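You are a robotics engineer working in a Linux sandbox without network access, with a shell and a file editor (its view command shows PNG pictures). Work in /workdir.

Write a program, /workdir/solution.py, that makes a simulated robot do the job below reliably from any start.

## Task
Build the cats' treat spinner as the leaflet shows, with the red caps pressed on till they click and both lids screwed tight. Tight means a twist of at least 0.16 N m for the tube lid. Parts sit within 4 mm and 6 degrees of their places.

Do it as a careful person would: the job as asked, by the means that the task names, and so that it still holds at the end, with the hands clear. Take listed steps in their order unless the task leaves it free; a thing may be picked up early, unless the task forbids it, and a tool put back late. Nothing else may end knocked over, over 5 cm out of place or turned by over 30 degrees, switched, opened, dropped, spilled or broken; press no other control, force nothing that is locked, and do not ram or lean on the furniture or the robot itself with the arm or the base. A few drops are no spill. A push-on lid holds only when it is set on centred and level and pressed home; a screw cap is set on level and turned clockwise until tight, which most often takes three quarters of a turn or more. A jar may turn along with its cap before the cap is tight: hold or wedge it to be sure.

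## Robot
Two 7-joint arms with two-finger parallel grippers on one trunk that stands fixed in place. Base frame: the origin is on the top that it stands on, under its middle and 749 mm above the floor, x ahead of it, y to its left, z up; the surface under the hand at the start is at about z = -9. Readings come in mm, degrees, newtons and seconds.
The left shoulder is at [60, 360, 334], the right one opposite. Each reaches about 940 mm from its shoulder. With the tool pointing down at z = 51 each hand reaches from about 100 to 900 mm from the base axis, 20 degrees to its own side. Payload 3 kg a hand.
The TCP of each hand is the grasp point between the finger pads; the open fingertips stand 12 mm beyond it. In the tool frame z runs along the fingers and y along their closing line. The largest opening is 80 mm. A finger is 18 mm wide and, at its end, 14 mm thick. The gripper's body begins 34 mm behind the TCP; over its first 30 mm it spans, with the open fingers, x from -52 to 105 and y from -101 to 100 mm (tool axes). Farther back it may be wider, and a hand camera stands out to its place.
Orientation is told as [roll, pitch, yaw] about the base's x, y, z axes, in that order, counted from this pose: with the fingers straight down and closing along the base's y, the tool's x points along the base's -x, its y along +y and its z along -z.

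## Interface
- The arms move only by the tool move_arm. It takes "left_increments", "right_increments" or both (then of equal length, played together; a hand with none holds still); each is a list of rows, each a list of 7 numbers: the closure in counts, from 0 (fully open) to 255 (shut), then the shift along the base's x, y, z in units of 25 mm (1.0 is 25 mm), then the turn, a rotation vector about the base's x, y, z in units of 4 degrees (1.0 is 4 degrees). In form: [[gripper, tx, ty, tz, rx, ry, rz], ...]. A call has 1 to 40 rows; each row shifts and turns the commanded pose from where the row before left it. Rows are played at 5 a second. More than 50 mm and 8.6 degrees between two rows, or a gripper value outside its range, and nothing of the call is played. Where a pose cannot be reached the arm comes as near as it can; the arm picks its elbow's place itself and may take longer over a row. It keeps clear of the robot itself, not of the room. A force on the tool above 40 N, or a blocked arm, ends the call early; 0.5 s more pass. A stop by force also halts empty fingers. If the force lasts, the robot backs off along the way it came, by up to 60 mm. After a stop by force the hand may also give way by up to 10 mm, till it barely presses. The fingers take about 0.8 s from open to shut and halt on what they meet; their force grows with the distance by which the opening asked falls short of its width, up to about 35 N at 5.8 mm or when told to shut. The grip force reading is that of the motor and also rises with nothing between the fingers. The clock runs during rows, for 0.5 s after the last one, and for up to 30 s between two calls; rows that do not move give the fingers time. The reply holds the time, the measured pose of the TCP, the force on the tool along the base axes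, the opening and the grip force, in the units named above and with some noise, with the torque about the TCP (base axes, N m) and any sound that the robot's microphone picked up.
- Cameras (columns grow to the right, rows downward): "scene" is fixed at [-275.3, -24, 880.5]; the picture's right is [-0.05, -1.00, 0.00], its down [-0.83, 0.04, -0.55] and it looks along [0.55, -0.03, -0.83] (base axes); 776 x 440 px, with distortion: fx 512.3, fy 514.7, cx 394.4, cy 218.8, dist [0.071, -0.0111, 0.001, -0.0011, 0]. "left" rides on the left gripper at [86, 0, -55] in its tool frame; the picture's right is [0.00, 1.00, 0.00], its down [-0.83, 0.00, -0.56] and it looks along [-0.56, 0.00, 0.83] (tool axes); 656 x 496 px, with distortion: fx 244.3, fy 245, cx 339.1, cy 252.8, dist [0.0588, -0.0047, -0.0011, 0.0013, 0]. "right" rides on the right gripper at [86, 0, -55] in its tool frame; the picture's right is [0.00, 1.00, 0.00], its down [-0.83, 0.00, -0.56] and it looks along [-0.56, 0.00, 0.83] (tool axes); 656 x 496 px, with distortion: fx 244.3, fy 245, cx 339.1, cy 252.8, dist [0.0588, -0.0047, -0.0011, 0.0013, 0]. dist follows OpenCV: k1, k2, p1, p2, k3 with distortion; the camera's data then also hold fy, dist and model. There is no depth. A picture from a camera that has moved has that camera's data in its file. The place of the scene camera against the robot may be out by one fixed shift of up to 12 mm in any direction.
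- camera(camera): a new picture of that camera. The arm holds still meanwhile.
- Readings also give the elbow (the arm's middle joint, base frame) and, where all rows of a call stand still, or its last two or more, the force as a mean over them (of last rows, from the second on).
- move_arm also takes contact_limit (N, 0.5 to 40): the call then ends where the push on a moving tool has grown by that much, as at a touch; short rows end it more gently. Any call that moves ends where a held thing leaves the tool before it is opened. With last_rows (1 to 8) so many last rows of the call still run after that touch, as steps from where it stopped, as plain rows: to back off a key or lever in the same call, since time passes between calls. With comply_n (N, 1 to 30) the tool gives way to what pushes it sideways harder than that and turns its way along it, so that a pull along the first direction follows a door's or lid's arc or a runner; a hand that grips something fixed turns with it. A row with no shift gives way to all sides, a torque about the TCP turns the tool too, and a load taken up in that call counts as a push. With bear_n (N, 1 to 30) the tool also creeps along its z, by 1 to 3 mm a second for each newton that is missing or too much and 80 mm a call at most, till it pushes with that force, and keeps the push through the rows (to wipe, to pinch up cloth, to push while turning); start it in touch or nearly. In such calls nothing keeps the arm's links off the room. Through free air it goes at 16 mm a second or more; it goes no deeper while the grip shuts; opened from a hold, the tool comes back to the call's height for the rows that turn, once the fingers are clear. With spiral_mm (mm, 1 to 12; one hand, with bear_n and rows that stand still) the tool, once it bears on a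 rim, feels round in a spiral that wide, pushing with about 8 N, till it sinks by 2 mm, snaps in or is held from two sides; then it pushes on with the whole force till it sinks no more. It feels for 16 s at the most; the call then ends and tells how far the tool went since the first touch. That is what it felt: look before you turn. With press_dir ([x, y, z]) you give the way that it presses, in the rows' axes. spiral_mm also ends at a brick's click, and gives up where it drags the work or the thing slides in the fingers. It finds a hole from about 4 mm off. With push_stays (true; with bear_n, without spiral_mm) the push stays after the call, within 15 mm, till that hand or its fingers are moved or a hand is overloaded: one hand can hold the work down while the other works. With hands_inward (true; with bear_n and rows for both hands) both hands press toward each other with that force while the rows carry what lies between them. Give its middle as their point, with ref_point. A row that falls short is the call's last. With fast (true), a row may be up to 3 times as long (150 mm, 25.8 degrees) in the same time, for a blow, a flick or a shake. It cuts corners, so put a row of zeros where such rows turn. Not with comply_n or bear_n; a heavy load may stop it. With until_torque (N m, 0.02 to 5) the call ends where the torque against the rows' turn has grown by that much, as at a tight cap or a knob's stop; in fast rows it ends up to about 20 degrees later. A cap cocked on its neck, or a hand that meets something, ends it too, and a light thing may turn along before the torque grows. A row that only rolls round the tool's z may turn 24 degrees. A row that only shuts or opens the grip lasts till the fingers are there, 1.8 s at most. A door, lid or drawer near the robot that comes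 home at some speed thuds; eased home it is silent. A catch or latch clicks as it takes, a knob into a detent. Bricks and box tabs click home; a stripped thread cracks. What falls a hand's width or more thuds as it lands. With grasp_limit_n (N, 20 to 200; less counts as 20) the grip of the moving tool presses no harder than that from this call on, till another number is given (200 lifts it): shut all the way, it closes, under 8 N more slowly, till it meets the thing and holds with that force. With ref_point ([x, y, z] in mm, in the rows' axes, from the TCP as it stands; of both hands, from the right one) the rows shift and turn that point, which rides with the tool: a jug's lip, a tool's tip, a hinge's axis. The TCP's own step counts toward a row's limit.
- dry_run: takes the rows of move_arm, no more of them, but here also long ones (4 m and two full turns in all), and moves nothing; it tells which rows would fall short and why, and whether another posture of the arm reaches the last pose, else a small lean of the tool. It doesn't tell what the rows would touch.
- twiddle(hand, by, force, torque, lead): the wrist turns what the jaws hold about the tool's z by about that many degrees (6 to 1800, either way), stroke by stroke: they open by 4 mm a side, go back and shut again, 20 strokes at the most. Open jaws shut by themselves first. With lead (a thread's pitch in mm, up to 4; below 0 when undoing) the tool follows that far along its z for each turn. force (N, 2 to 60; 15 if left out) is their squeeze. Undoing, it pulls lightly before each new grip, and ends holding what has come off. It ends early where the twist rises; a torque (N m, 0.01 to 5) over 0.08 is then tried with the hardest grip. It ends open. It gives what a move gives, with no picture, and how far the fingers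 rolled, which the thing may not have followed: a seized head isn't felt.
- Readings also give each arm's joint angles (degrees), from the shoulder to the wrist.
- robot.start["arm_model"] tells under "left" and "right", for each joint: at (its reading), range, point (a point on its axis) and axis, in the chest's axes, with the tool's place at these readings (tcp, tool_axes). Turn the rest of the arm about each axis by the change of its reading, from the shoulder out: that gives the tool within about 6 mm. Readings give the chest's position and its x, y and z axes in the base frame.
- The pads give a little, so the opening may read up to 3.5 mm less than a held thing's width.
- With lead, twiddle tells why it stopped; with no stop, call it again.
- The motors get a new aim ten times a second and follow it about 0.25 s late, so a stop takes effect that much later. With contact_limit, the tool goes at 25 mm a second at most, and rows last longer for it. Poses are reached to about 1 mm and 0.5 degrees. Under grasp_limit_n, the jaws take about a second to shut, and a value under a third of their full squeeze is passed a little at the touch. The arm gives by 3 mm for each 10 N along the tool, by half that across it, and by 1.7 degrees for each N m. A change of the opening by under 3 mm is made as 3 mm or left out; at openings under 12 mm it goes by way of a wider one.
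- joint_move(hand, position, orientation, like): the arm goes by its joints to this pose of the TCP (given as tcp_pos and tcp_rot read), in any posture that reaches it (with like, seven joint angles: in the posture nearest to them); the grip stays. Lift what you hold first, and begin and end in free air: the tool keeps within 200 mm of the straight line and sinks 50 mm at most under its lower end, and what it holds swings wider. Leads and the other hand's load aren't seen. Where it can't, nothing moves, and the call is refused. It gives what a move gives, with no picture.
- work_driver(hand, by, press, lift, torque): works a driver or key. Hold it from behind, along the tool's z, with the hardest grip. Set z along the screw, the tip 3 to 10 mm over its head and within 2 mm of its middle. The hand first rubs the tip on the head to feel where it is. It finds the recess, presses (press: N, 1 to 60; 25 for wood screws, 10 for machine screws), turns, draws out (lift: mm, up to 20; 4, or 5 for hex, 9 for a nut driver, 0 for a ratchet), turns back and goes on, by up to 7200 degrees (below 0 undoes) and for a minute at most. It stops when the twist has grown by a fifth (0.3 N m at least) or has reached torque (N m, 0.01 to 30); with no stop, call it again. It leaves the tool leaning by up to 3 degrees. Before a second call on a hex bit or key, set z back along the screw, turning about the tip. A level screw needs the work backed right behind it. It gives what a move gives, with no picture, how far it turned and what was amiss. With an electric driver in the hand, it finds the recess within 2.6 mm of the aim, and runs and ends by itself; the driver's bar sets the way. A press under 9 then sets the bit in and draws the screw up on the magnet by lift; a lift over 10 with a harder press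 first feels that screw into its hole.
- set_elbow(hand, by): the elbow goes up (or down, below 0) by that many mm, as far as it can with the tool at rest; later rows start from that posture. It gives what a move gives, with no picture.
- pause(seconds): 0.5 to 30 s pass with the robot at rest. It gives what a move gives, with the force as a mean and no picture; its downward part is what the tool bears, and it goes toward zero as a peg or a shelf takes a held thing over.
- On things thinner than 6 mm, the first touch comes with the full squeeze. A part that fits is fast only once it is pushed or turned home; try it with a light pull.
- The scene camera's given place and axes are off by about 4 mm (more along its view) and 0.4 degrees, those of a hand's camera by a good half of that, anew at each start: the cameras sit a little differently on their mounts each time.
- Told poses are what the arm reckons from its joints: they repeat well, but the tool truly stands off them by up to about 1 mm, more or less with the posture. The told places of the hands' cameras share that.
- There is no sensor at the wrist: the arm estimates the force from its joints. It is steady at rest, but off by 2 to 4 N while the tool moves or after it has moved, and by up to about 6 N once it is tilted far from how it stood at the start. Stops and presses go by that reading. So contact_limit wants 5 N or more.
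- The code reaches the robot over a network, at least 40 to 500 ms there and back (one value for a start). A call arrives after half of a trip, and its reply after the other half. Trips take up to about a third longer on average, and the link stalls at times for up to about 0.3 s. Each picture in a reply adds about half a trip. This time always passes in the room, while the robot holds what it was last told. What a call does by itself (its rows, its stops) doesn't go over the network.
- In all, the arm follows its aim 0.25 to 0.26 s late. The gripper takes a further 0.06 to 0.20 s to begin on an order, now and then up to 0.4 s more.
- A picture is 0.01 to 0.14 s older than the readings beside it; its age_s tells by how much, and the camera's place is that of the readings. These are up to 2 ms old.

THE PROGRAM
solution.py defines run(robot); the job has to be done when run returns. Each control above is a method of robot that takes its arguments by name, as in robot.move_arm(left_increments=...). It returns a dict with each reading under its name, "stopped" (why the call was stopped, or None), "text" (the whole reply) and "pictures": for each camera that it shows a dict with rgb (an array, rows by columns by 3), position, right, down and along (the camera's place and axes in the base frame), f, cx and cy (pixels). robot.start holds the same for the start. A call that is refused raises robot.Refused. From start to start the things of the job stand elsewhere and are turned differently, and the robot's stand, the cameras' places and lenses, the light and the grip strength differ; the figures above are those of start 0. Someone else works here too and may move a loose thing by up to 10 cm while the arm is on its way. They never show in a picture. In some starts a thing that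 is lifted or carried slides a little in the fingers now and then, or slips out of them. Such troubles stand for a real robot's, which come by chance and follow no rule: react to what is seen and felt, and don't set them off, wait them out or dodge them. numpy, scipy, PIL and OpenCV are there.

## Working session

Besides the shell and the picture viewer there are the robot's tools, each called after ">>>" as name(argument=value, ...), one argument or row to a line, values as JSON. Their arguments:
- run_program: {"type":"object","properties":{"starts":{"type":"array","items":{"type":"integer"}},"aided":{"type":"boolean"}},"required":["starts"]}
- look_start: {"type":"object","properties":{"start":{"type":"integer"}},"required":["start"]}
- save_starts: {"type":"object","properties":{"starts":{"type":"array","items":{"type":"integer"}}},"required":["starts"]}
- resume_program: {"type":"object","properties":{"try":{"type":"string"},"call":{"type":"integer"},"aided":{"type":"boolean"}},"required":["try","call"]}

Start 0 reads:
time: 0.0
left_tcp_pos: [535.4, 164.3, 291.0]
left_tcp_rot: [0.0, 0.0, 0.0]
left_wrist_force: [0.0, 0.0, 0.0]
left_moment: [0.0, 0.0, 0.0]
left_opening: 80.0
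left_grip_force: 0.1
left_joint angles: [17.3, -3.0, 5.0, 128.6, 0.3, 54.5, 22.2]
left_elbow: [119.9, 334.0, 654.0]
right_tcp_pos: [413.1, -317.3, 292.3]
right_tcp_rot: [0.0, 0.0, 0.1]
right_wrist_force: [0.0, 0.0, 0.0]
right_moment: [0.0, 0.0, 0.0]
right_opening: 80.0
right_grip_force: 0.0
right_joint angles: [2.3, -31.9, 4.5, 155.9, 2.9, 56.1, 4.5]
right_elbow: [-38.1, -356.9, 645.9]
chest position: [-0.0, -0.1, 333.9]
chest axes: [[1.0, 0.0002, 0.0], [-0.0002, 1.0, 0.0], [0.0, 0.0, 1.0]]
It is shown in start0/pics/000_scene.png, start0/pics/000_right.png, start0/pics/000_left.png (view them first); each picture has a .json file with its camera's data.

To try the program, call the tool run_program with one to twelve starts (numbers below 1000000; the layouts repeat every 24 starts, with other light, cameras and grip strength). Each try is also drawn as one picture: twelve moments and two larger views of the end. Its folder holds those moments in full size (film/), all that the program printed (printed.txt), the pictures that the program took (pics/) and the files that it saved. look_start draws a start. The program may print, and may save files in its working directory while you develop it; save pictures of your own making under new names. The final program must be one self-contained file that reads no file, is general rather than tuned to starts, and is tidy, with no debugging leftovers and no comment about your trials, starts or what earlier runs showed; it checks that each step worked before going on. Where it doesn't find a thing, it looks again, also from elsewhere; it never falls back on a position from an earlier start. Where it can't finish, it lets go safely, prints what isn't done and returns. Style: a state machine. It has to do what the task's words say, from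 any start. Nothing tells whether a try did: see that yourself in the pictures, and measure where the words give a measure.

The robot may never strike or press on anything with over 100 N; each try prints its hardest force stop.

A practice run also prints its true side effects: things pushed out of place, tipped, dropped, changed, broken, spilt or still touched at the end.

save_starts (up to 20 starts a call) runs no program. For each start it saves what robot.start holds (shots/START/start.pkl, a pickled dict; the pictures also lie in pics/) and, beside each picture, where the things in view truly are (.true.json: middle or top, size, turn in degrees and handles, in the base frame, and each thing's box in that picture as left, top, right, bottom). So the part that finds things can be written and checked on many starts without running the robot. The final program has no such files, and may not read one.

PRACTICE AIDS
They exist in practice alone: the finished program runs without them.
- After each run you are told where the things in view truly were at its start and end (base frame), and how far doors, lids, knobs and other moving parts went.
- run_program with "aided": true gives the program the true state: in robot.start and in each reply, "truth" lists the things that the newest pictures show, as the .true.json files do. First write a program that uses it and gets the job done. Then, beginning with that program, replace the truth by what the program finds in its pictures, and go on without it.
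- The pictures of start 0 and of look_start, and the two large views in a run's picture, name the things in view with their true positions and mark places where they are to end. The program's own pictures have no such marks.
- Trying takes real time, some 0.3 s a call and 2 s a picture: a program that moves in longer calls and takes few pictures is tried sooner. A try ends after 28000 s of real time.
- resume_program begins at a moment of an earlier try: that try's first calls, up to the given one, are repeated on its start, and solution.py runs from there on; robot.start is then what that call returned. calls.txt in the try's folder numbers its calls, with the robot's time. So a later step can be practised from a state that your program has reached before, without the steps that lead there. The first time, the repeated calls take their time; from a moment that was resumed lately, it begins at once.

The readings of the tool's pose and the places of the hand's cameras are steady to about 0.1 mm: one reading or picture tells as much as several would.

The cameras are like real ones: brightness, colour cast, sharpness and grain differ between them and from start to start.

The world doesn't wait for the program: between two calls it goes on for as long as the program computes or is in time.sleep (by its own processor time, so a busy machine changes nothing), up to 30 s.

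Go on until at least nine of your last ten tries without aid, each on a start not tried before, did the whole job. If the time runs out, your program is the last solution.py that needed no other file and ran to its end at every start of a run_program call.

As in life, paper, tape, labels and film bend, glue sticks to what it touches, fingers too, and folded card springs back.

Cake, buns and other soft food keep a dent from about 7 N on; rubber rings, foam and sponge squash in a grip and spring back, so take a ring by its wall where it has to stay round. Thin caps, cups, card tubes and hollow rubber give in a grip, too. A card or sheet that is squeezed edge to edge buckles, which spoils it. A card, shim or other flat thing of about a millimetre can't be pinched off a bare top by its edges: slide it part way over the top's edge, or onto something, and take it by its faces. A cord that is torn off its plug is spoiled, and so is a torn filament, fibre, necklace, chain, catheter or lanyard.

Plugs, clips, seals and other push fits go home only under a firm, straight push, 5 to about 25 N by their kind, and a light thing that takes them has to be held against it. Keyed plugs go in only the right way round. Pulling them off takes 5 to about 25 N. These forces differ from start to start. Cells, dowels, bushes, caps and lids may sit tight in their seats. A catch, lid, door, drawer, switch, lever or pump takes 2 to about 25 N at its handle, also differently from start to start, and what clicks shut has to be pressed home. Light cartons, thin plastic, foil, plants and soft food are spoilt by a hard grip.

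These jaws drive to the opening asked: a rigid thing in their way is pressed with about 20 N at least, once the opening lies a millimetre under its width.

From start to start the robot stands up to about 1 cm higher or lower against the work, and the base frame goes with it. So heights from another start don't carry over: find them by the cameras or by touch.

```bash
cd /workdir; ls -laR . | head -50; cat start0/pics/*.json
```

```text
.:
total 16
drwxr-xr-x  4 agent agent 4096 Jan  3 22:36 .
drwxr-xr-x 22 root  root  4096 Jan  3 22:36 ..
drwxr-xr-x  2 agent agent 4096 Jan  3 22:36 pics
drwxr-xr-x  3 agent agent 4096 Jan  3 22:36 start0

./pics:
total 8
drwxr-xr-x 2 agent agent 4096 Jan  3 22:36 .
drwxr-xr-x 4 agent agent 4096 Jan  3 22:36 ..

./start0:
total 12
drwxr-xr-x 3 agent agent 4096 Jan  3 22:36 .
drwxr-xr-x 4 agent agent 4096 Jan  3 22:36 ..
drwxr-xr-x 2 agent agent 4096 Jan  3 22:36 pics

./start0/pics:
total 1360
drwxr-xr-x 2 agent agent   4096 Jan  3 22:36 .
drwxr-xr-x 3 agent agent   4096 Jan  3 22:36 ..
-rw-r--r-- 1 agent agent    272 Jan  1  1970 000_left.json
-rw-r--r-- 1 agent agent 497476 Jan  1  1970 000_left.png
-rw-r--r-- 1 agent agent    273 Jan  1  1970 000_right.json
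-rw-r--r-- 1 agent agent 378947 Jan  1  1970 000_right.png
-rw-r--r-- 1 agent agent    274 Jan  1  1970 000_scene.json
-rw-r--r-- 1 agent agent 488367 Jan  1  1970 000_scene.png
{"position": [450.9, 163.7, 346.3], "right": [-0.0001, 1.0, 0.0021], "down": [0.8269, -0.0011, 0.5624], "along": [0.5624, 0.0017, -0.8269], "f": 244.3, "cx": 339.1, "cy": 252.8, "fy": 245.0, "dist": [0.0588, -0.0047, -0.0011, 0.0013, 0], "model": "radial", "age_s": 0.035}{"position": [327.3, -318.9, 346.3], "right": [-0.0007, 1.0, 0.0015], "down": [0.8269, -0.0003, 0.5622], "along": [0.5622, 0.0016, -0.8269], "f": 244.3, "cx": 339.1, "cy": 252.8, "fy": 245.0, "dist": [0.0588, -0.0047, -0.0011, 0.0013, 0], "model": "radial", "age_s": 0.045}{"position": [-275.3, -24.0, 880.5], "right": [-0.0484, -0.9988, 0.0], "down": [-0.8339, 0.0404, -0.5504], "along": [0.5497, -0.0266, -0.8349], "f": 512.3, "cx": 394.4, "cy": 218.8, "fy": 514.7, "dist": [0.071, -0.0111, 0.001, -0.0011, 0], "model": "radial", "age_s": 0.108}
```

View /workdir/start0/pics/000_scene.png

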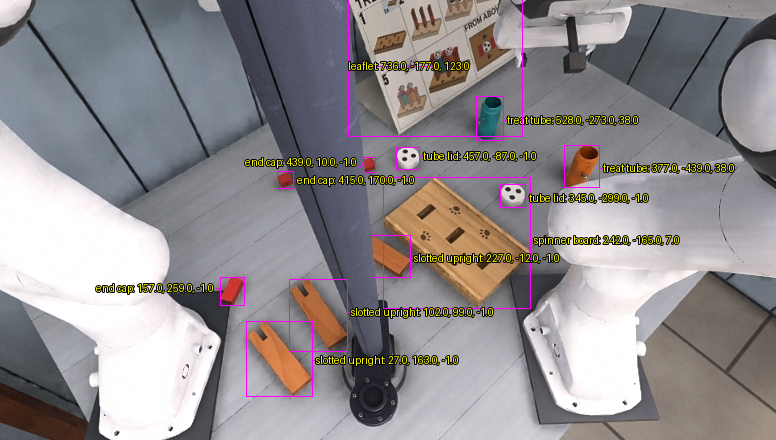

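View /workdir/start0/pics/000_right.png

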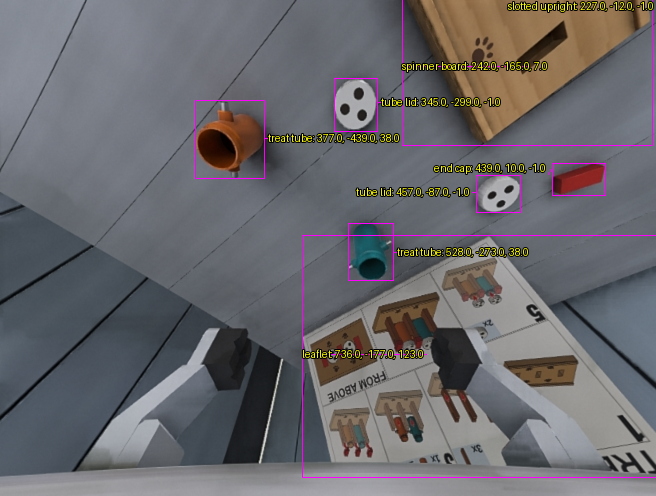

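View /workdir/start0/pics/000_left.png

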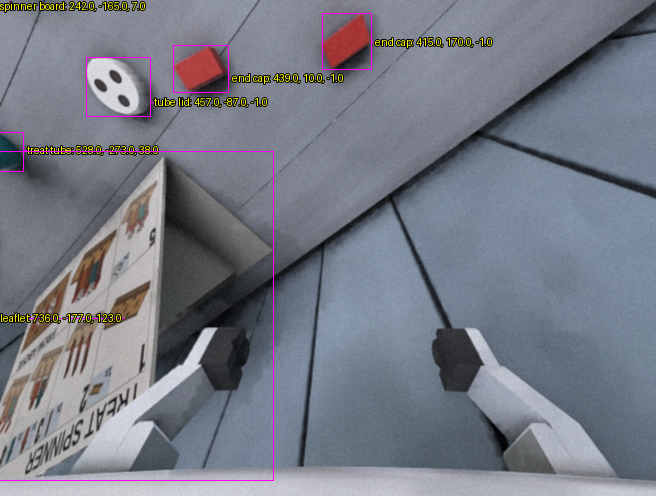

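>>> save_starts(
  starts=[0,1,2,3,4,5,6,7,8,9,10,11,12,13,14,15,16,17,18,19],
)

```text
shots/0: start.pkl, pics/000_scene.true.json, pics/000_right.true.json, pics/000_left.true.json
shots/1: start.pkl, pics/000_scene.true.json, pics/000_right.true.json, pics/000_left.true.json
shots/2: start.pkl, pics/000_scene.true.json, pics/000_right.true.json, pics/000_left.true.json
shots/3: start.pkl, pics/000_scene.true.json, pics/000_right.true.json, pics/000_left.true.json
shots/4: start.pkl, pics/000_scene.true.json, pics/000_right.true.json, pics/000_left.true.json
shots/5: start.pkl, pics/000_scene.true.json, pics/000_right.true.json, pics/000_left.true.json
shots/6: start.pkl, pics/000_scene.true.json, pics/000_right.true.json, pics/000_left.true.json
shots/7: start.pkl, pics/000_scene.true.json, pics/000_right.true.json, pics/000_left.true.json
shots/8: start.pkl, pics/000_scene.true.json, pics/000_right.true.json, pics/000_left.true.json
shots/9: start.pkl, pics/000_scene.true.json, pics/000_right.true.json, pics/000_left.true.json
shots/10: start.pkl, pics/000_scene.true.json, pics/000_right.true.json, pics/000_left.true.json
shots/11: start.pkl, pics/000_scene.true.json, pics/000_right.true.json, pics/000_left.true.json
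shots/12: start.pkl, pics/000_scene.true.json, pics/000_right.true.json, pics/000_left.true.json
shots/13: start.pkl, pics/000_scene.true.json, pics/000_right.true.json, pics/000_left.true.json
shots/14: start.pkl, pics/000_scene.true.json, pics/000_right.true.json, pics/000_left.true.json
shots/15: start.pkl, pics/000_scene.true.json, pics/000_right.true.json, pics/000_left.true.json
shots/16: start.pkl, pics/000_scene.true.json, pics/000_right.true.json, pics/000_left.true.json
shots/17: start.pkl, pics/000_scene.true.json, pics/000_right.true.json, pics/000_left.true.json
shots/18: start.pkl, pics/000_scene.true.json, pics/000_right.true.json, pics/000_left.true.json
shots/19: start.pkl, pics/000_scene.true.json, pics/000_right.true.json, pics/000_left.true.json
```

```bash
cd /workdir; ls -R shots | head -30; cat shots/0/pics/*scene*.true.json; nproc; free -g; python3 -c "import cv2,scipy,numpy,sys;print(cv2.__version__,scipy.__version__,numpy.__version__,sys.version)"; pip list 2>/dev/null
```

```text
shots:
0
1
10
11
12
13
14
15
16
17
18
19
2
3
4
5
6
7
8
9

shots/0:
pics
start.pkl

shots/0/pics:
000_left.json
000_left.png
000_left.true.json
{"time_s": 0.0, "things": [{"name": "spinner board", "centre": [242.0, -165.0, 7.0], "size": [250.0, 150.0, 33.0], "yaw": 41.0, "tilt": 0, "foot_top_z": [-9.0, 24.0], "box": [383, 177, 530, 308]}, {"name": "slotted upright", "centre": [27.0, 163.0, -1.0], "size": [16.0, 40.0, 135.0], "yaw": 39.0, "tilt": 90, "foot_top_z": [-9.0, 7.0], "box": [246, 321, 312, 396]}, {"name": "slotted upright", "centre": [102.0, 99.0, -1.0], "size": [16.0, 40.0, 135.0], "yaw": 33.0, "tilt": 90, "foot_top_z": [-9.0, 7.0], "box": [289, 279, 347, 351]}, {"name": "slotted upright", "centre": [227.0, -12.0, -1.0], "size": [16.0, 40.0, 135.0], "yaw": 51.0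, "tilt": 90, "foot_top_z": [-9.0, 7.0], "box": [371, 235, 410, 277]}, {"name": "treat tube", "centre": [528.0, -273.0, 38.0], "size": [76.0, 44.0, 95.0], "yaw": 129.0, "tilt": 0, "foot_top_z": [-9.0, 86.0], "box": [476, 96, 503, 140]}, {"name": "treat tube", "centre": [377.0, -439.0, 38.0], "size": [76.0, 44.0, 95.0], "yaw": 174.0, "tilt": 0, "foot_top_z": [-9.0, 86.0], "box": [564, 145, 599, 187]}, {"name": "end cap", "centre": [415.0, 170.0, -1.0], "size": [23.0, 47.0, 17.0], "yaw": 28.0, "tilt": 0, "foot_top_z": [-9.0, 8.0], "box": [277, 171, 293, 188]}, {"name": "end cap", "centre": [439.0, 10.0, -1.0], "size": [23.0, 47.0, 17.0], "yaw": 21.0, "tilt": 0, "foot_top_z": [-9.0, 8.0], "box": [363, 157, 375, 172]}, {"name": "end cap", "centre": [157.0, 259.0, -1.0], "size": [23.0, 47.0, 17.0], "yaw": -109.0, "tilt": 0, "foot_top_z": [-9.0, 8.0], "box": [220, 277, 244, 305]}, {"name": "tube lid", "centre": [457.0, -87.0, -1.0], "size": [50.0, 50.0, 16.0], "yaw": 143.0, "tilt": 0, "foot_top_z": [-9.0, 7.0], "box": [396, 147, 419, 169]}, {"name": "tube lid", "centre": [345.0, -299.0, -1.0], "size": [50.0, 50.0, 16.0], "yaw": 43.0, "tilt": 0, "foot_top_z": [-9.0, 7.0], "box": [500, 184, 525, 207]}, {"name": "leaflet", "centre": [736.0, -177.0, 123.0], "size": [420.0, 193.0, 265.0], "yaw": -52.0, "tilt": 0, "foot_top_z": [-9.0, 256.0], "box": [348, -5, 522, 136]}]}2
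               total        used        free      shared  buff/cache   available
Mem:               3           0           3           0           0           3
Swap:              0           0           0
4.12.0 1.16.1 2.3.5 3.13.15 (main, Aug  5 2026, 12:25:43) [GCC 15.3.0]
```

>>> save_starts(
  starts=[20,21,22,23,24,25,26,27,48,49],
)

```text
shots/20: start.pkl, pics/000_scene.true.json, pics/000_right.true.json, pics/000_left.true.json
shots/21: start.pkl, pics/000_scene.true.json, pics/000_right.true.json, pics/000_left.true.json
shots/22: start.pkl, pics/000_scene.true.json, pics/000_right.true.json, pics/000_left.true.json
shots/23: start.pkl, pics/000_scene.true.json, pics/000_right.true.json, pics/000_left.true.json
shots/24: start.pkl, pics/000_scene.true.json, pics/000_right.true.json, pics/000_left.true.json
shots/25: start.pkl, pics/000_scene.true.json, pics/000_right.true.json, pics/000_left.true.json
shots/26: start.pkl, pics/000_scene.true.json, pics/000_right.true.json, pics/000_left.true.json
shots/27: start.pkl, pics/000_scene.true.json, pics/000_right.true.json, pics/000_left.true.json
shots/48: start.pkl, pics/000_scene.true.json, pics/000_right.true.json, pics/000_left.true.json
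shots/49: start.pkl, pics/000_scene.true.json, pics/000_right.true.json, pics/000_left.true.json
```

```bash
cd /workdir; mkdir -p dev; cat > dev/m.py <<'E'
import pickle,json,numpy as np,cv2
s=pickle.load(open('shots/0/start.pkl','rb'))
for k,v in s.items():
    if k!='pictures': print(k,v)
for k,v in s['pictures'].items():
    print(k,{a:(b if a!='rgb' else b.shape) for a,b in v.items()})
for g in range(2):
    ims=[cv2.resize(cv2.imread(f'shots/{i}/pics/000_scene.png'),(620,352)) for i in range(g*9,g*9+9)]
    cv2.imwrite(f'dev/m{g}.png',np.vstack([np.hstack(ims[r*3:r*3+3]) for r in range(3)]))
E
python3 dev/m.py
```

```text
stopped None
text time: 0.0
left_tcp_pos: [535.4, 164.3, 291.0]
left_tcp_rot: [0.0, 0.0, 0.0]
left_wrist_force: [0.0, 0.0, 0.0]
left_moment: [0.0, 0.0, 0.0]
left_opening: 80.0
left_grip_force: 0.1
left_joint angles: [17.3, -3.0, 5.0, 128.6, 0.3, 54.5, 22.2]
left_elbow: [119.9, 334.0, 654.0]
right_tcp_pos: [413.1, -317.3, 292.3]
right_tcp_rot: [0.0, 0.0, 0.1]
right_wrist_force: [0.0, 0.0, 0.0]
right_moment: [0.0, 0.0, 0.0]
right_opening: 80.0
right_grip_force: 0.0
right_joint angles: [2.3, -31.9, 4.5, 155.9, 2.9, 56.1, 4.5]
right_elbow: [-38.1, -356.9, 645.9]
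chest position: [-0.0, -0.1, 333.9]
chest axes: [[1.0, 0.0002, 0.0], [-0.0002, 1.0, 0.0], [0.0, 0.0, 1.0]]
time 0.0
left_tcp_pos [535.4, 164.3, 291.0]
left_tcp_rot [0.0, 0.0, 0.0]
left_wrist_force [0.0, 0.0, 0.0]
left_moment [0.0, 0.0, 0.0]
left_opening 80.0
left_grip_force 0.1
left_joint angles [17.3, -3.0, 5.0, 128.6, 0.3, 54.5, 22.2]
left_elbow [119.9, 334.0, 654.0]
right_tcp_pos [413.1, -317.3, 292.3]
right_tcp_rot [0.0, 0.0, 0.1]
right_wrist_force [0.0, 0.0, 0.0]
right_moment [0.0, 0.0, 0.0]
right_opening 80.0
right_grip_force 0.0
right_joint angles [2.3, -31.9, 4.5, 155.9, 2.9, 56.1, 4.5]
right_elbow [-38.1, -356.9, 645.9]
chest position [-0.0, -0.1, 333.9]
chest axes [[1.0, 0.0002, 0.0], [-0.0002, 1.0, 0.0], [0.0, 0.0, 1.0]]
arm_model {'left': {'at': [17.32, -3.04, 5.04, 128.55, 0.31, 54.51, 22.2], 'range': [[-164.0, 164.0], [-99.0, 99.0], [-164.0, 164.0], [6.0, 174.0], [-164.0, 164.0], [-33.0, 179.0], [-209.0, 119.0]], 'point': [[60.0, 360.0, 0.0], [60.0, 360.0, 0.0], [44.0, 365.0, 315.6], [120.2, 333.6, 319.9], [453.9, 197.2, 163.9], [453.9, 197.2, 163.9], [535.3, 164.1, 56.9]], 'axis': [[0.0, 0.0, -1.0], [0.2977, 0.9547, 0.0], [0.0506, -0.0158, -0.9986], [0.3803, 0.9249, 0.0047], [-0.7537, 0.307, 0.5811], [0.3774, 0.9261, 0.0002], [0.0005, -0.0005, 1.0]], 'slides': [False, False, False, False, False, False, False], 'tcp': [535.2, 164.1, -43.1], 'tool_axes': [[-1.0, -0.0005, 0.0005], [-0.0005, 1.0, 0.0005], [-0.0005, 0.0005, -1.0]]}, 'right': {'at': [2.32, -31.95, 4.52, 155.86, 2.89, 56.08, 4.49], 'range': [[-164.0, 164.0], [-99.0, 99.0], [-164.0, 164.0], [6.0, 174.0], [-164.0, 164.0], [-33.0, 179.0], [-209.0, 119.0]], 'point': [[60.0, -360.0, 0.0], [60.0, -360.0, 0.0], [-107.1, -366.8, 268.2], [-37.6, -357.4, 311.7], [325.4, -324.4, 165.5], [325.4, -324.4, 165.5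], [413.1, -317.5, 58.4]], 'axis': [[0.0, 0.0, 1.0], [-0.0404, 0.9992, 0.0], [-0.5287, -0.0214, 0.8485], [-0.1071, 0.9934, -0.0417], [0.8268, 0.0657, -0.5587], [-0.0792, 0.9969, 0.0001], [-0.0007, 0.0, -1.0]], 'slides': [False, False, False, False, False, False, False], 'tcp': [413.0, -317.5, -41.6], 'tool_axes': [[-1.0, -0.0009, 0.0007], [-0.0009, 1.0, 0.0], [-0.0007, 0.0, -1.0]]}}
scene {'position': array([-275.3,  -24. ,  880.5]), 'right': array([-0.0484, -0.9988,  0.    ]), 'down': array([-0.8339,  0.0404, -0.5504]), 'along': array([ 0.5497, -0.0266, -0.8349]), 'f': 512.3, 'cx': 394.4, 'cy': 218.8, 'fy': 514.7, 'dist': array([ 0.071 , -0.0111,  0.001 , -0.0011,  0.    ]), 'model': 'radial', 'age_s': 0.108, 'rgb': (440, 776, 3)}
right {'position': array([ 327.3, -318.9,  346.3]), 'right': array([-7.0e-04,  1.0e+00,  1.5e-03]), 'down': array([ 8.269e-01, -3.000e-04,  5.622e-01]), 'along': array([ 0.5622,  0.0016, -0.8269]), 'f': 244.3, 'cx': 339.1, 'cy': 252.8, 'fy': 245.0, 'dist': array([ 0.0588, -0.0047, -0.0011,  0.0013,  0.    ]), 'model': 'radial', 'age_s': 0.045, 'rgb': (496, 656, 3)}
left {'position': array([450.9, 163.7, 346.3]), 'right': array([-1.0e-04,  1.0e+00,  2.1e-03]), 'down': array([ 0.8269, -0.0011,  0.5624]), 'along': array([ 0.5624,  0.0017, -0.8269]), 'f': 244.3, 'cx': 339.1, 'cy': 252.8, 'fy': 245.0, 'dist': array([ 0.0588, -0.0047, -0.0011,  0.0013,  0.    ]), 'model': 'radial', 'age_s': 0.035, 'rgb': (496, 656, 3)}
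```

View /workdir/dev/m0.png

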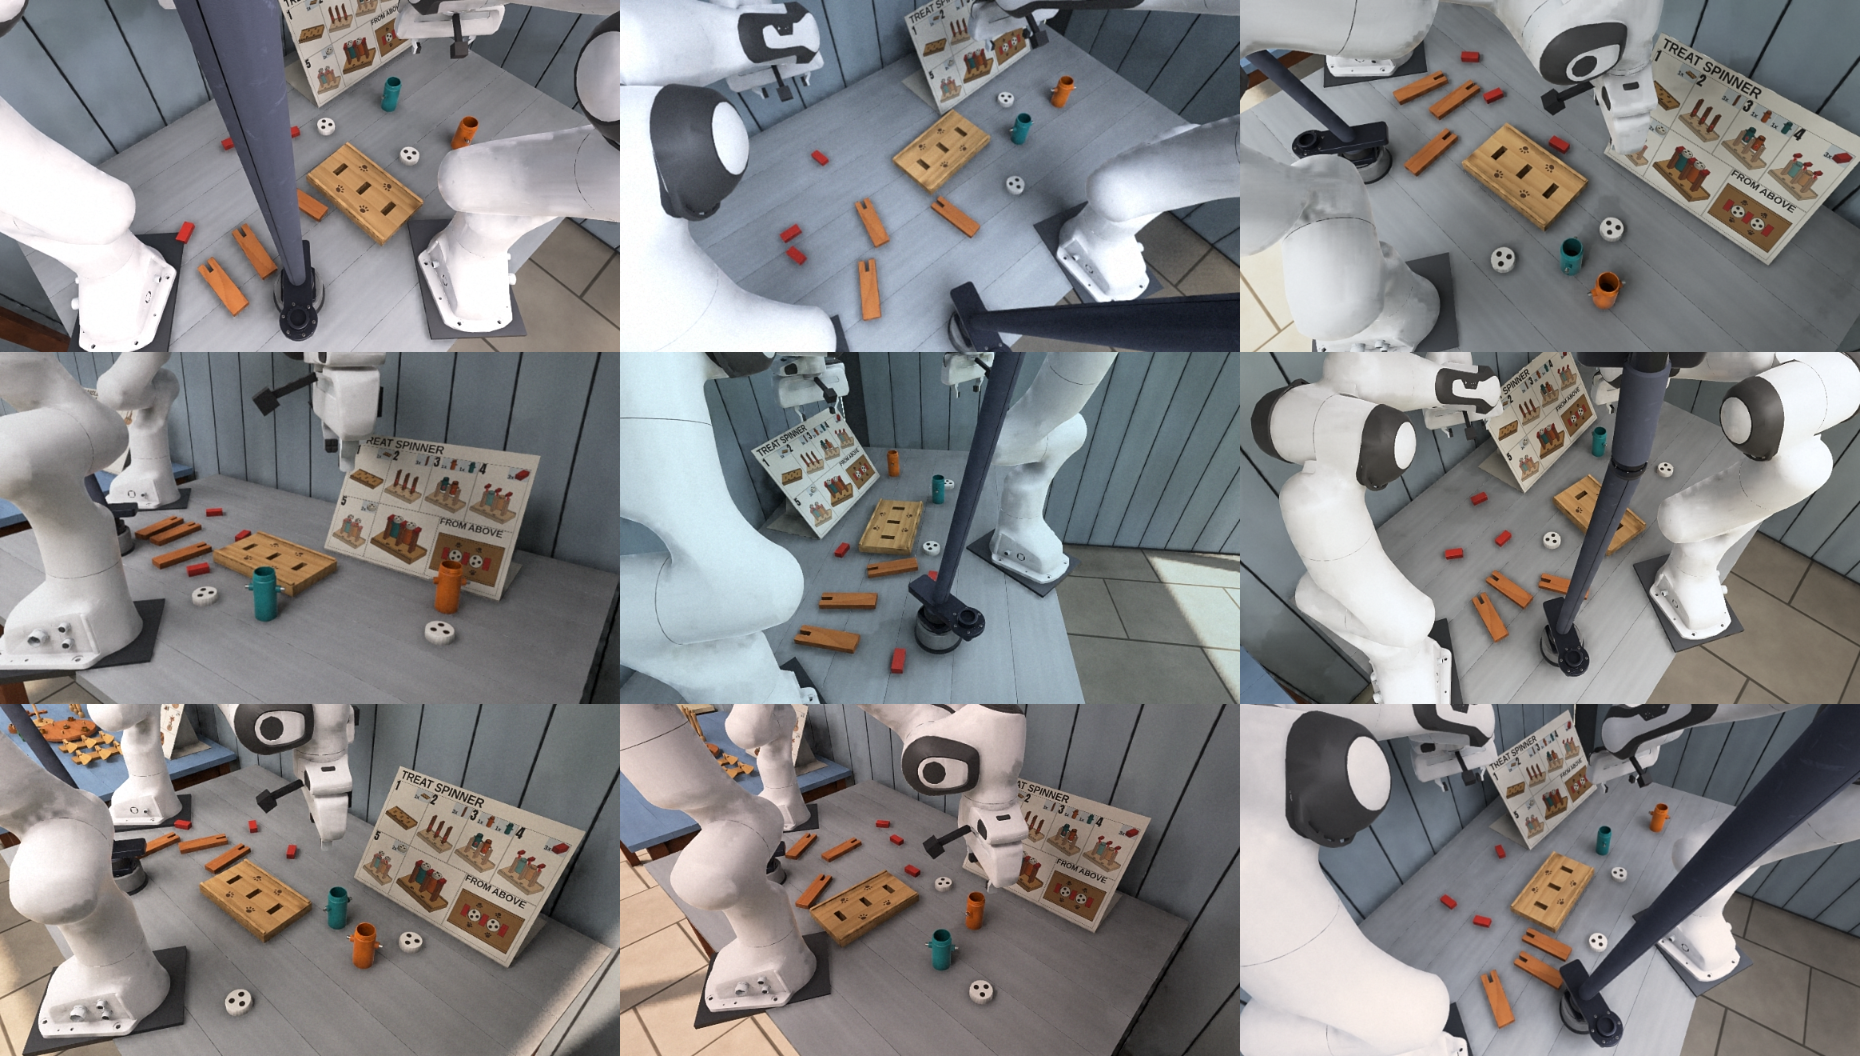

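View /workdir/dev/m1.png

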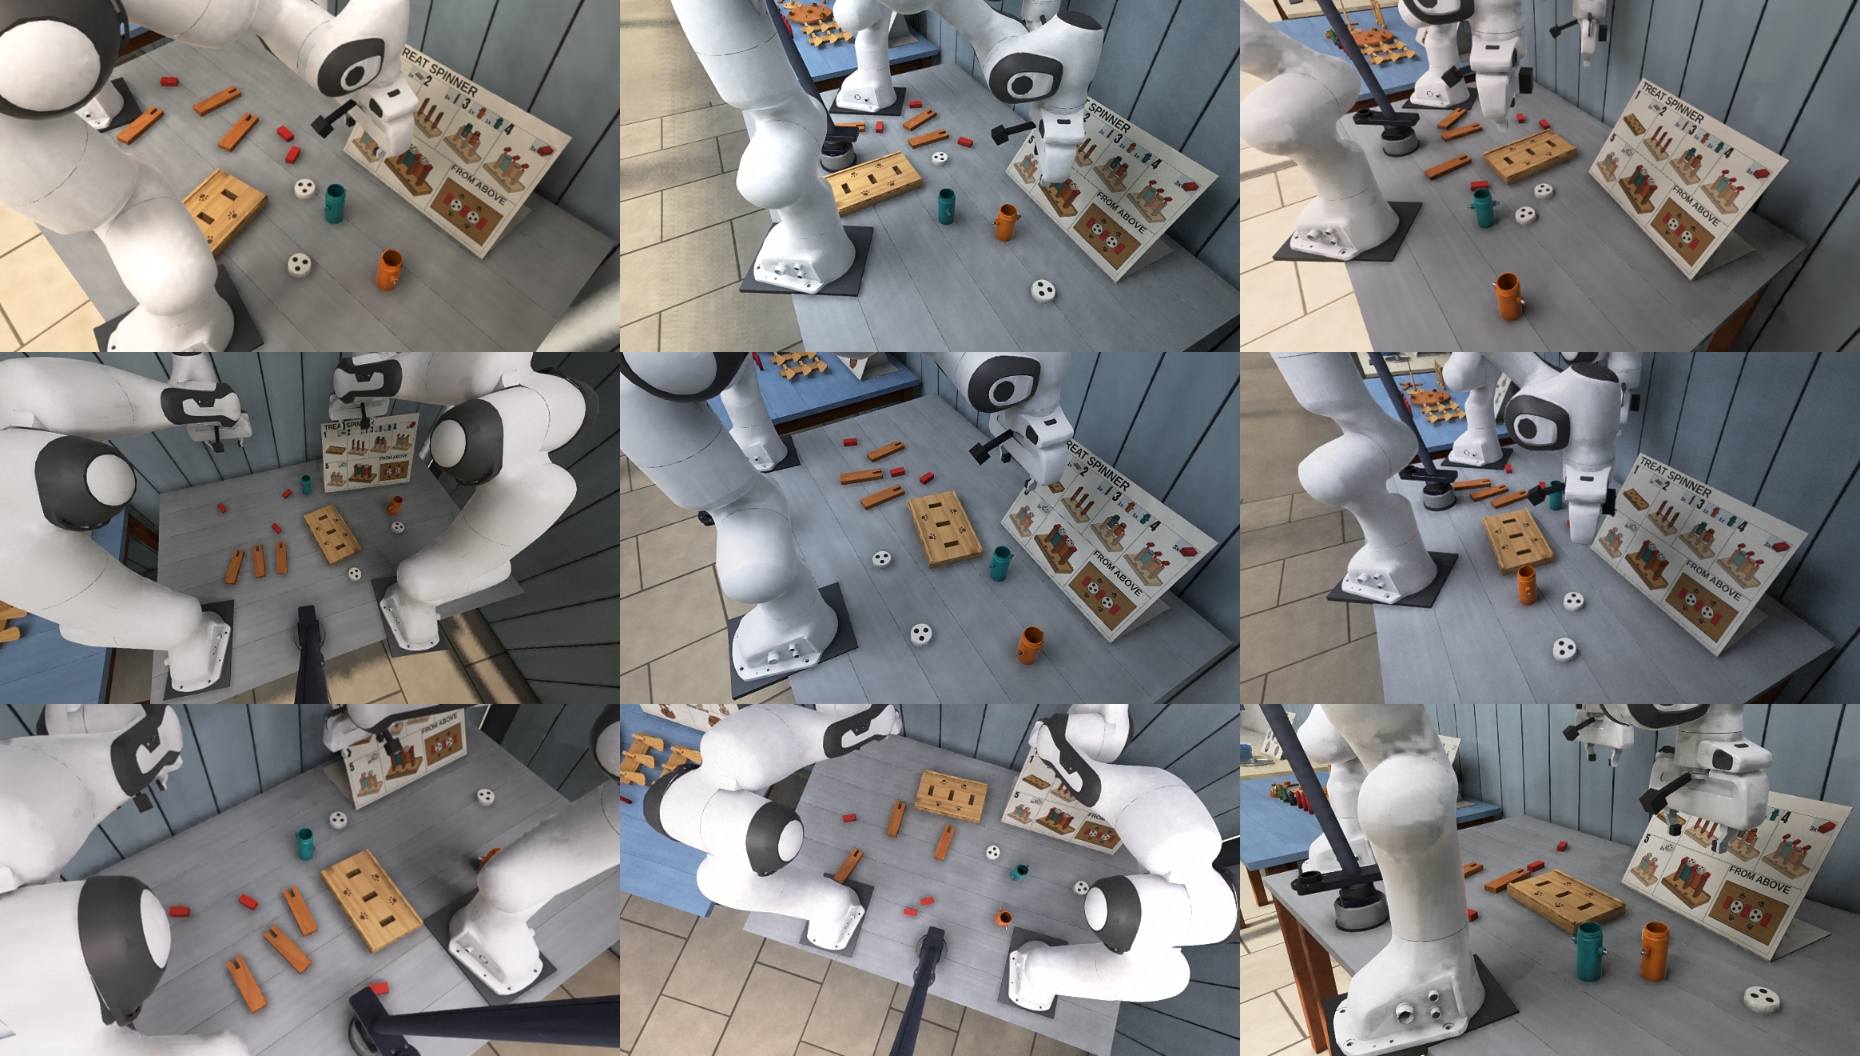

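```bash
cd /workdir; cat > dev/lay.py <<'E'
import pickle,json,numpy as np,cv2,glob,os
def truth(i):
    out=[]
    for c in ('scene','left','right'):
        for t in json.load(open(f'/workdir/shots/{i}/pics/000_{c}.true.json'))['things']:
            if not any(o['name']==t['name'] and o['centre']==t['centre'] for o in out): out.append(t)
    return out
if __name__=='__main__':
  ims=[]
  for i in list(range(24))+[24,25,48,49]:
    T=truth(i); s=pickle.load(open(f'shots/{i}/start.pkl','rb'))
    im=np.full((330,420,3),255,np.uint8)
    P=lambda x,y:(int(190-y*0.3),int(290-x*0.3))
    for y in (360,-360): cv2.circle(im,P(60,y),30,(128,128,128),1)
    cv2.circle(im,P(0,0),3,(0,0,0),1)
    for h in('left','right'): cv2.drawMarker(im,P(*s[h+'_tcp_pos'][:2]),(255,0,0))
    for t in T:
        a=np.radians(t['yaw']);sz=t['size'];c=np.array(t['centre'][:2])
        if 'upright' in t['name']: sz=[135,40]
        u=np.array([np.cos(a),np.sin(a)]);v=np.array([-u[1],u[0]])
        pts=[P(*(c+u*sz[0]/2*p+v*sz[1]/2*q)) for p,q in((1,1),(1,-1),(-1,-1),(-1,1))]
        col={'spinner board':(0,160,200),'slotted upright':(0,80,160),'treat tube':(128,128,0),'end cap':(0,0,255),'tube lid':(0,0,0)}.get(t['name'],(200,0,200))
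        cv2.polylines(im,[np.array(pts)],True,col,1)
    cv2.putText(im,str(i),(5,20),0,0.6,(0,0,0));cv2.rectangle(im,(0,0),(419,329),(0,0,0))
    ims.append(im)
    b=[t for t in T if 'board' in t['name']];l=[t for t in T if 'leaf' in t['name']]
    print(i,len(T),[(t['centre'],t['yaw'],t['size'],t['foot_top_z']) for t in b],[(t['centre'][:2],t['yaw']) for t in l],set((t['name'][-4:],tuple(t['size']),t['tilt']) for t in T if t not in b+l)-{('ight',(16,40,135),90),('tube',(76,44,95),0),(' cap',(23,47,17),0),(' lid',(50,50,16),0)},s['pictures']['left']['f'],s['pictures']['left']['rgb'].shape)
  cv2.imwrite('dev/lay.png',np.vstack([np.hstack(ims[r*4:r*4+4]) for r in range(6)]))
E
python3 dev/lay.py; python3 -c "
import cv2
a=cv2.imread('shots/2/pics/000_scene.png')[30:340,450:776];cv2.imwrite('dev/a.png',cv2.resize(a,None,fx=4,fy=4,interpolation=cv2.INTER_CUBIC))"
```

```text
0 12 [([242.0, -165.0, 7.0], 41.0, [250.0, 150.0, 33.0], [-9.0, 24.0])] [([736.0, -177.0], -52.0)] set() 244.3 (496, 656, 3)
1 12 [([461.0, -145.0, 13.0], -69.0, [250.0, 150.0, 33.0], [-4.0, 29.0])] [([742.0, -372.0], -72.0)] set() 244.3 (496, 656, 3)
2 12 [([348.0, -117.0, 14.0], -53.0, [250.0, 150.0, 33.0], [-3.0, 30.0])] [([744.0, -209.0], -54.0)] set() 244.3 (496, 656, 3)
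3 12 [([386.0, -156.0, 12.0], -49.0, [250.0, 150.0, 33.0], [-5.0, 28.0])] [([733.0, -167.0], -45.0)] set() 244.3 (496, 656, 3)
4 12 [([381.0, -165.0, 9.0], -50.0, [250.0, 150.0, 33.0], [-7.0, 26.0])] [([672.0, -104.0], -61.0)] set() 244.3 (496, 656, 3)
5 12 [([349.0, -229.0, 7.0], 22.0, [250.0, 150.0, 33.0], [-10.0, 23.0])] [([702.0, -153.0], -53.0)] set() 244.3 (496, 656, 3)
6 12 [([319.0, -142.0, 8.0], 124.0, [250.0, 150.0, 33.0], [-9.0, 24.0])] [([778.0, -232.0], -57.0)] set() 244.3 (496, 656, 3)
7 12 [([266.0, -203.0, 13.0], -152.0, [250.0, 150.0, 33.0], [-4.0, 29.0])] [([774.0, -219.0], -56.0)] set() 244.3 (496, 656, 3)
8 12 [([341.0, -103.0, 10.0], 123.0, [250.0, 150.0, 33.0], [-7.0, 26.0])] [([709.0, -260.0], -65.0)] set() 244.3 (496, 656, 3)
9 12 [([169.0, -149.0, 7.0], -155.0, [250.0, 150.0, 33.0], [-9.0, 24.0])] [([687.0, -305.0], -79.0)] set() 244.3 (496, 656, 3)
10 12 [([127.0, -101.0, 7.0], 33.0, [250.0, 150.0, 33.0], [-9.0, 24.0])] [([706.0, -151.0], -59.0)] set() 244.3 (496, 656, 3)
11 12 [([422.0, -41.0, 11.0], -141.0, [250.0, 150.0, 33.0], [-5.0, 28.0])] [([788.0, -239.0], -60.0)] set() 244.3 (496, 656, 3)
12 12 [([375.0, -143.0, 12.0], 18.0, [250.0, 150.0, 33.0], [-5.0, 28.0])] [([700.0, -363.0], -89.0)] set() 244.3 (496, 656, 3)
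13 12 [([478.0, -205.0, 12.0], 83.0, [250.0, 150.0, 33.0], [-4.0, 29.0])] [([756.0, -450.0], -85.0)] set() 244.3 (496, 656, 3)
14 12 [([310.0, -183.0, 8.0], 118.0, [250.0, 150.0, 33.0], [-9.0, 24.0])] [([742.0, -280.0], -49.0)] set() 244.3 (496, 656, 3)
15 12 [([273.0, -179.0, 12.0], 178.0, [250.0, 150.0, 33.0], [-5.0, 28.0])] [([633.0, -526.0], -90.0)] set() 244.3 (496, 656, 3)
16 12 [([562.0, 83.0, 11.0], -88.0, [250.0, 150.0, 33.0], [-6.0, 27.0])] [([609.0, -336.0], -92.0)] set() 244.3 (496, 656, 3)
17 11 [([409.0, -163.0, 13.0], 98.0, [250.0, 150.0, 33.0], [-3.0, 30.0])] [([700.0, -342.0], -88.0)] set() 244.3 (496, 656, 3)
18 12 [([256.0, -225.0, 12.0], -35.0, [250.0, 150.0, 33.0], [-5.0, 28.0])] [([777.0, -443.0], -83.0)] set() 244.3 (496, 656, 3)
19 12 [([350.0, -190.0, 7.0], 26.0, [250.0, 150.0, 33.0], [-9.0, 24.0])] [([760.0, -111.0], -48.0)] set() 244.3 (496, 656, 3)
20 12 [([315.0, -172.0, 8.0], -14.0, [250.0, 150.0, 33.0], [-9.0, 24.0])] [([687.0, -345.0], -70.0)] set() 244.3 (496, 656, 3)
21 12 [([257.0, -142.0, 10.0], 0.0, [250.0, 150.0, 33.0], [-7.0, 26.0])] [([790.0, -439.0], -74.0)] set() 244.3 (496, 656, 3)
22 12 [([257.0, -211.0, 16.0], 28.0, [250.0, 150.0, 33.0], [0.0, 33.0])] [([685.0, -33.0], -44.0)] set() 244.3 (496, 656, 3)
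23 12 [([446.0, -186.0, 8.0], 116.0, [250.0, 150.0, 33.0], [-9.0, 24.0])] [([770.0, -409.0], -78.0)] set() 244.3 (496, 656, 3)
24 12 [([242.0, -165.0, 16.0], 41.0, [250.0, 150.0, 33.0], [-1.0, 32.0])] [([736.0, -177.0], -52.0)] set() 244.3 (496, 656, 3)
25 12 [([461.0, -145.0, 10.0], -69.0, [250.0, 150.0, 33.0], [-6.0, 27.0])] [([742.0, -372.0], -72.0)] set() 244.3 (496, 656, 3)
48 12 [([242.0, -165.0, 9.0], 41.0, [250.0, 150.0, 33.0], [-8.0, 25.0])] [([736.0, -177.0], -52.0)] set() 244.3 (496, 656, 3)
49 12 [([461.0, -145.0, 13.0], -68.0, [250.0, 150.0, 33.0], [-3.0, 30.0])] [([742.0, -371.0], -72.0)] set() 244.3 (496, 656, 3)
```

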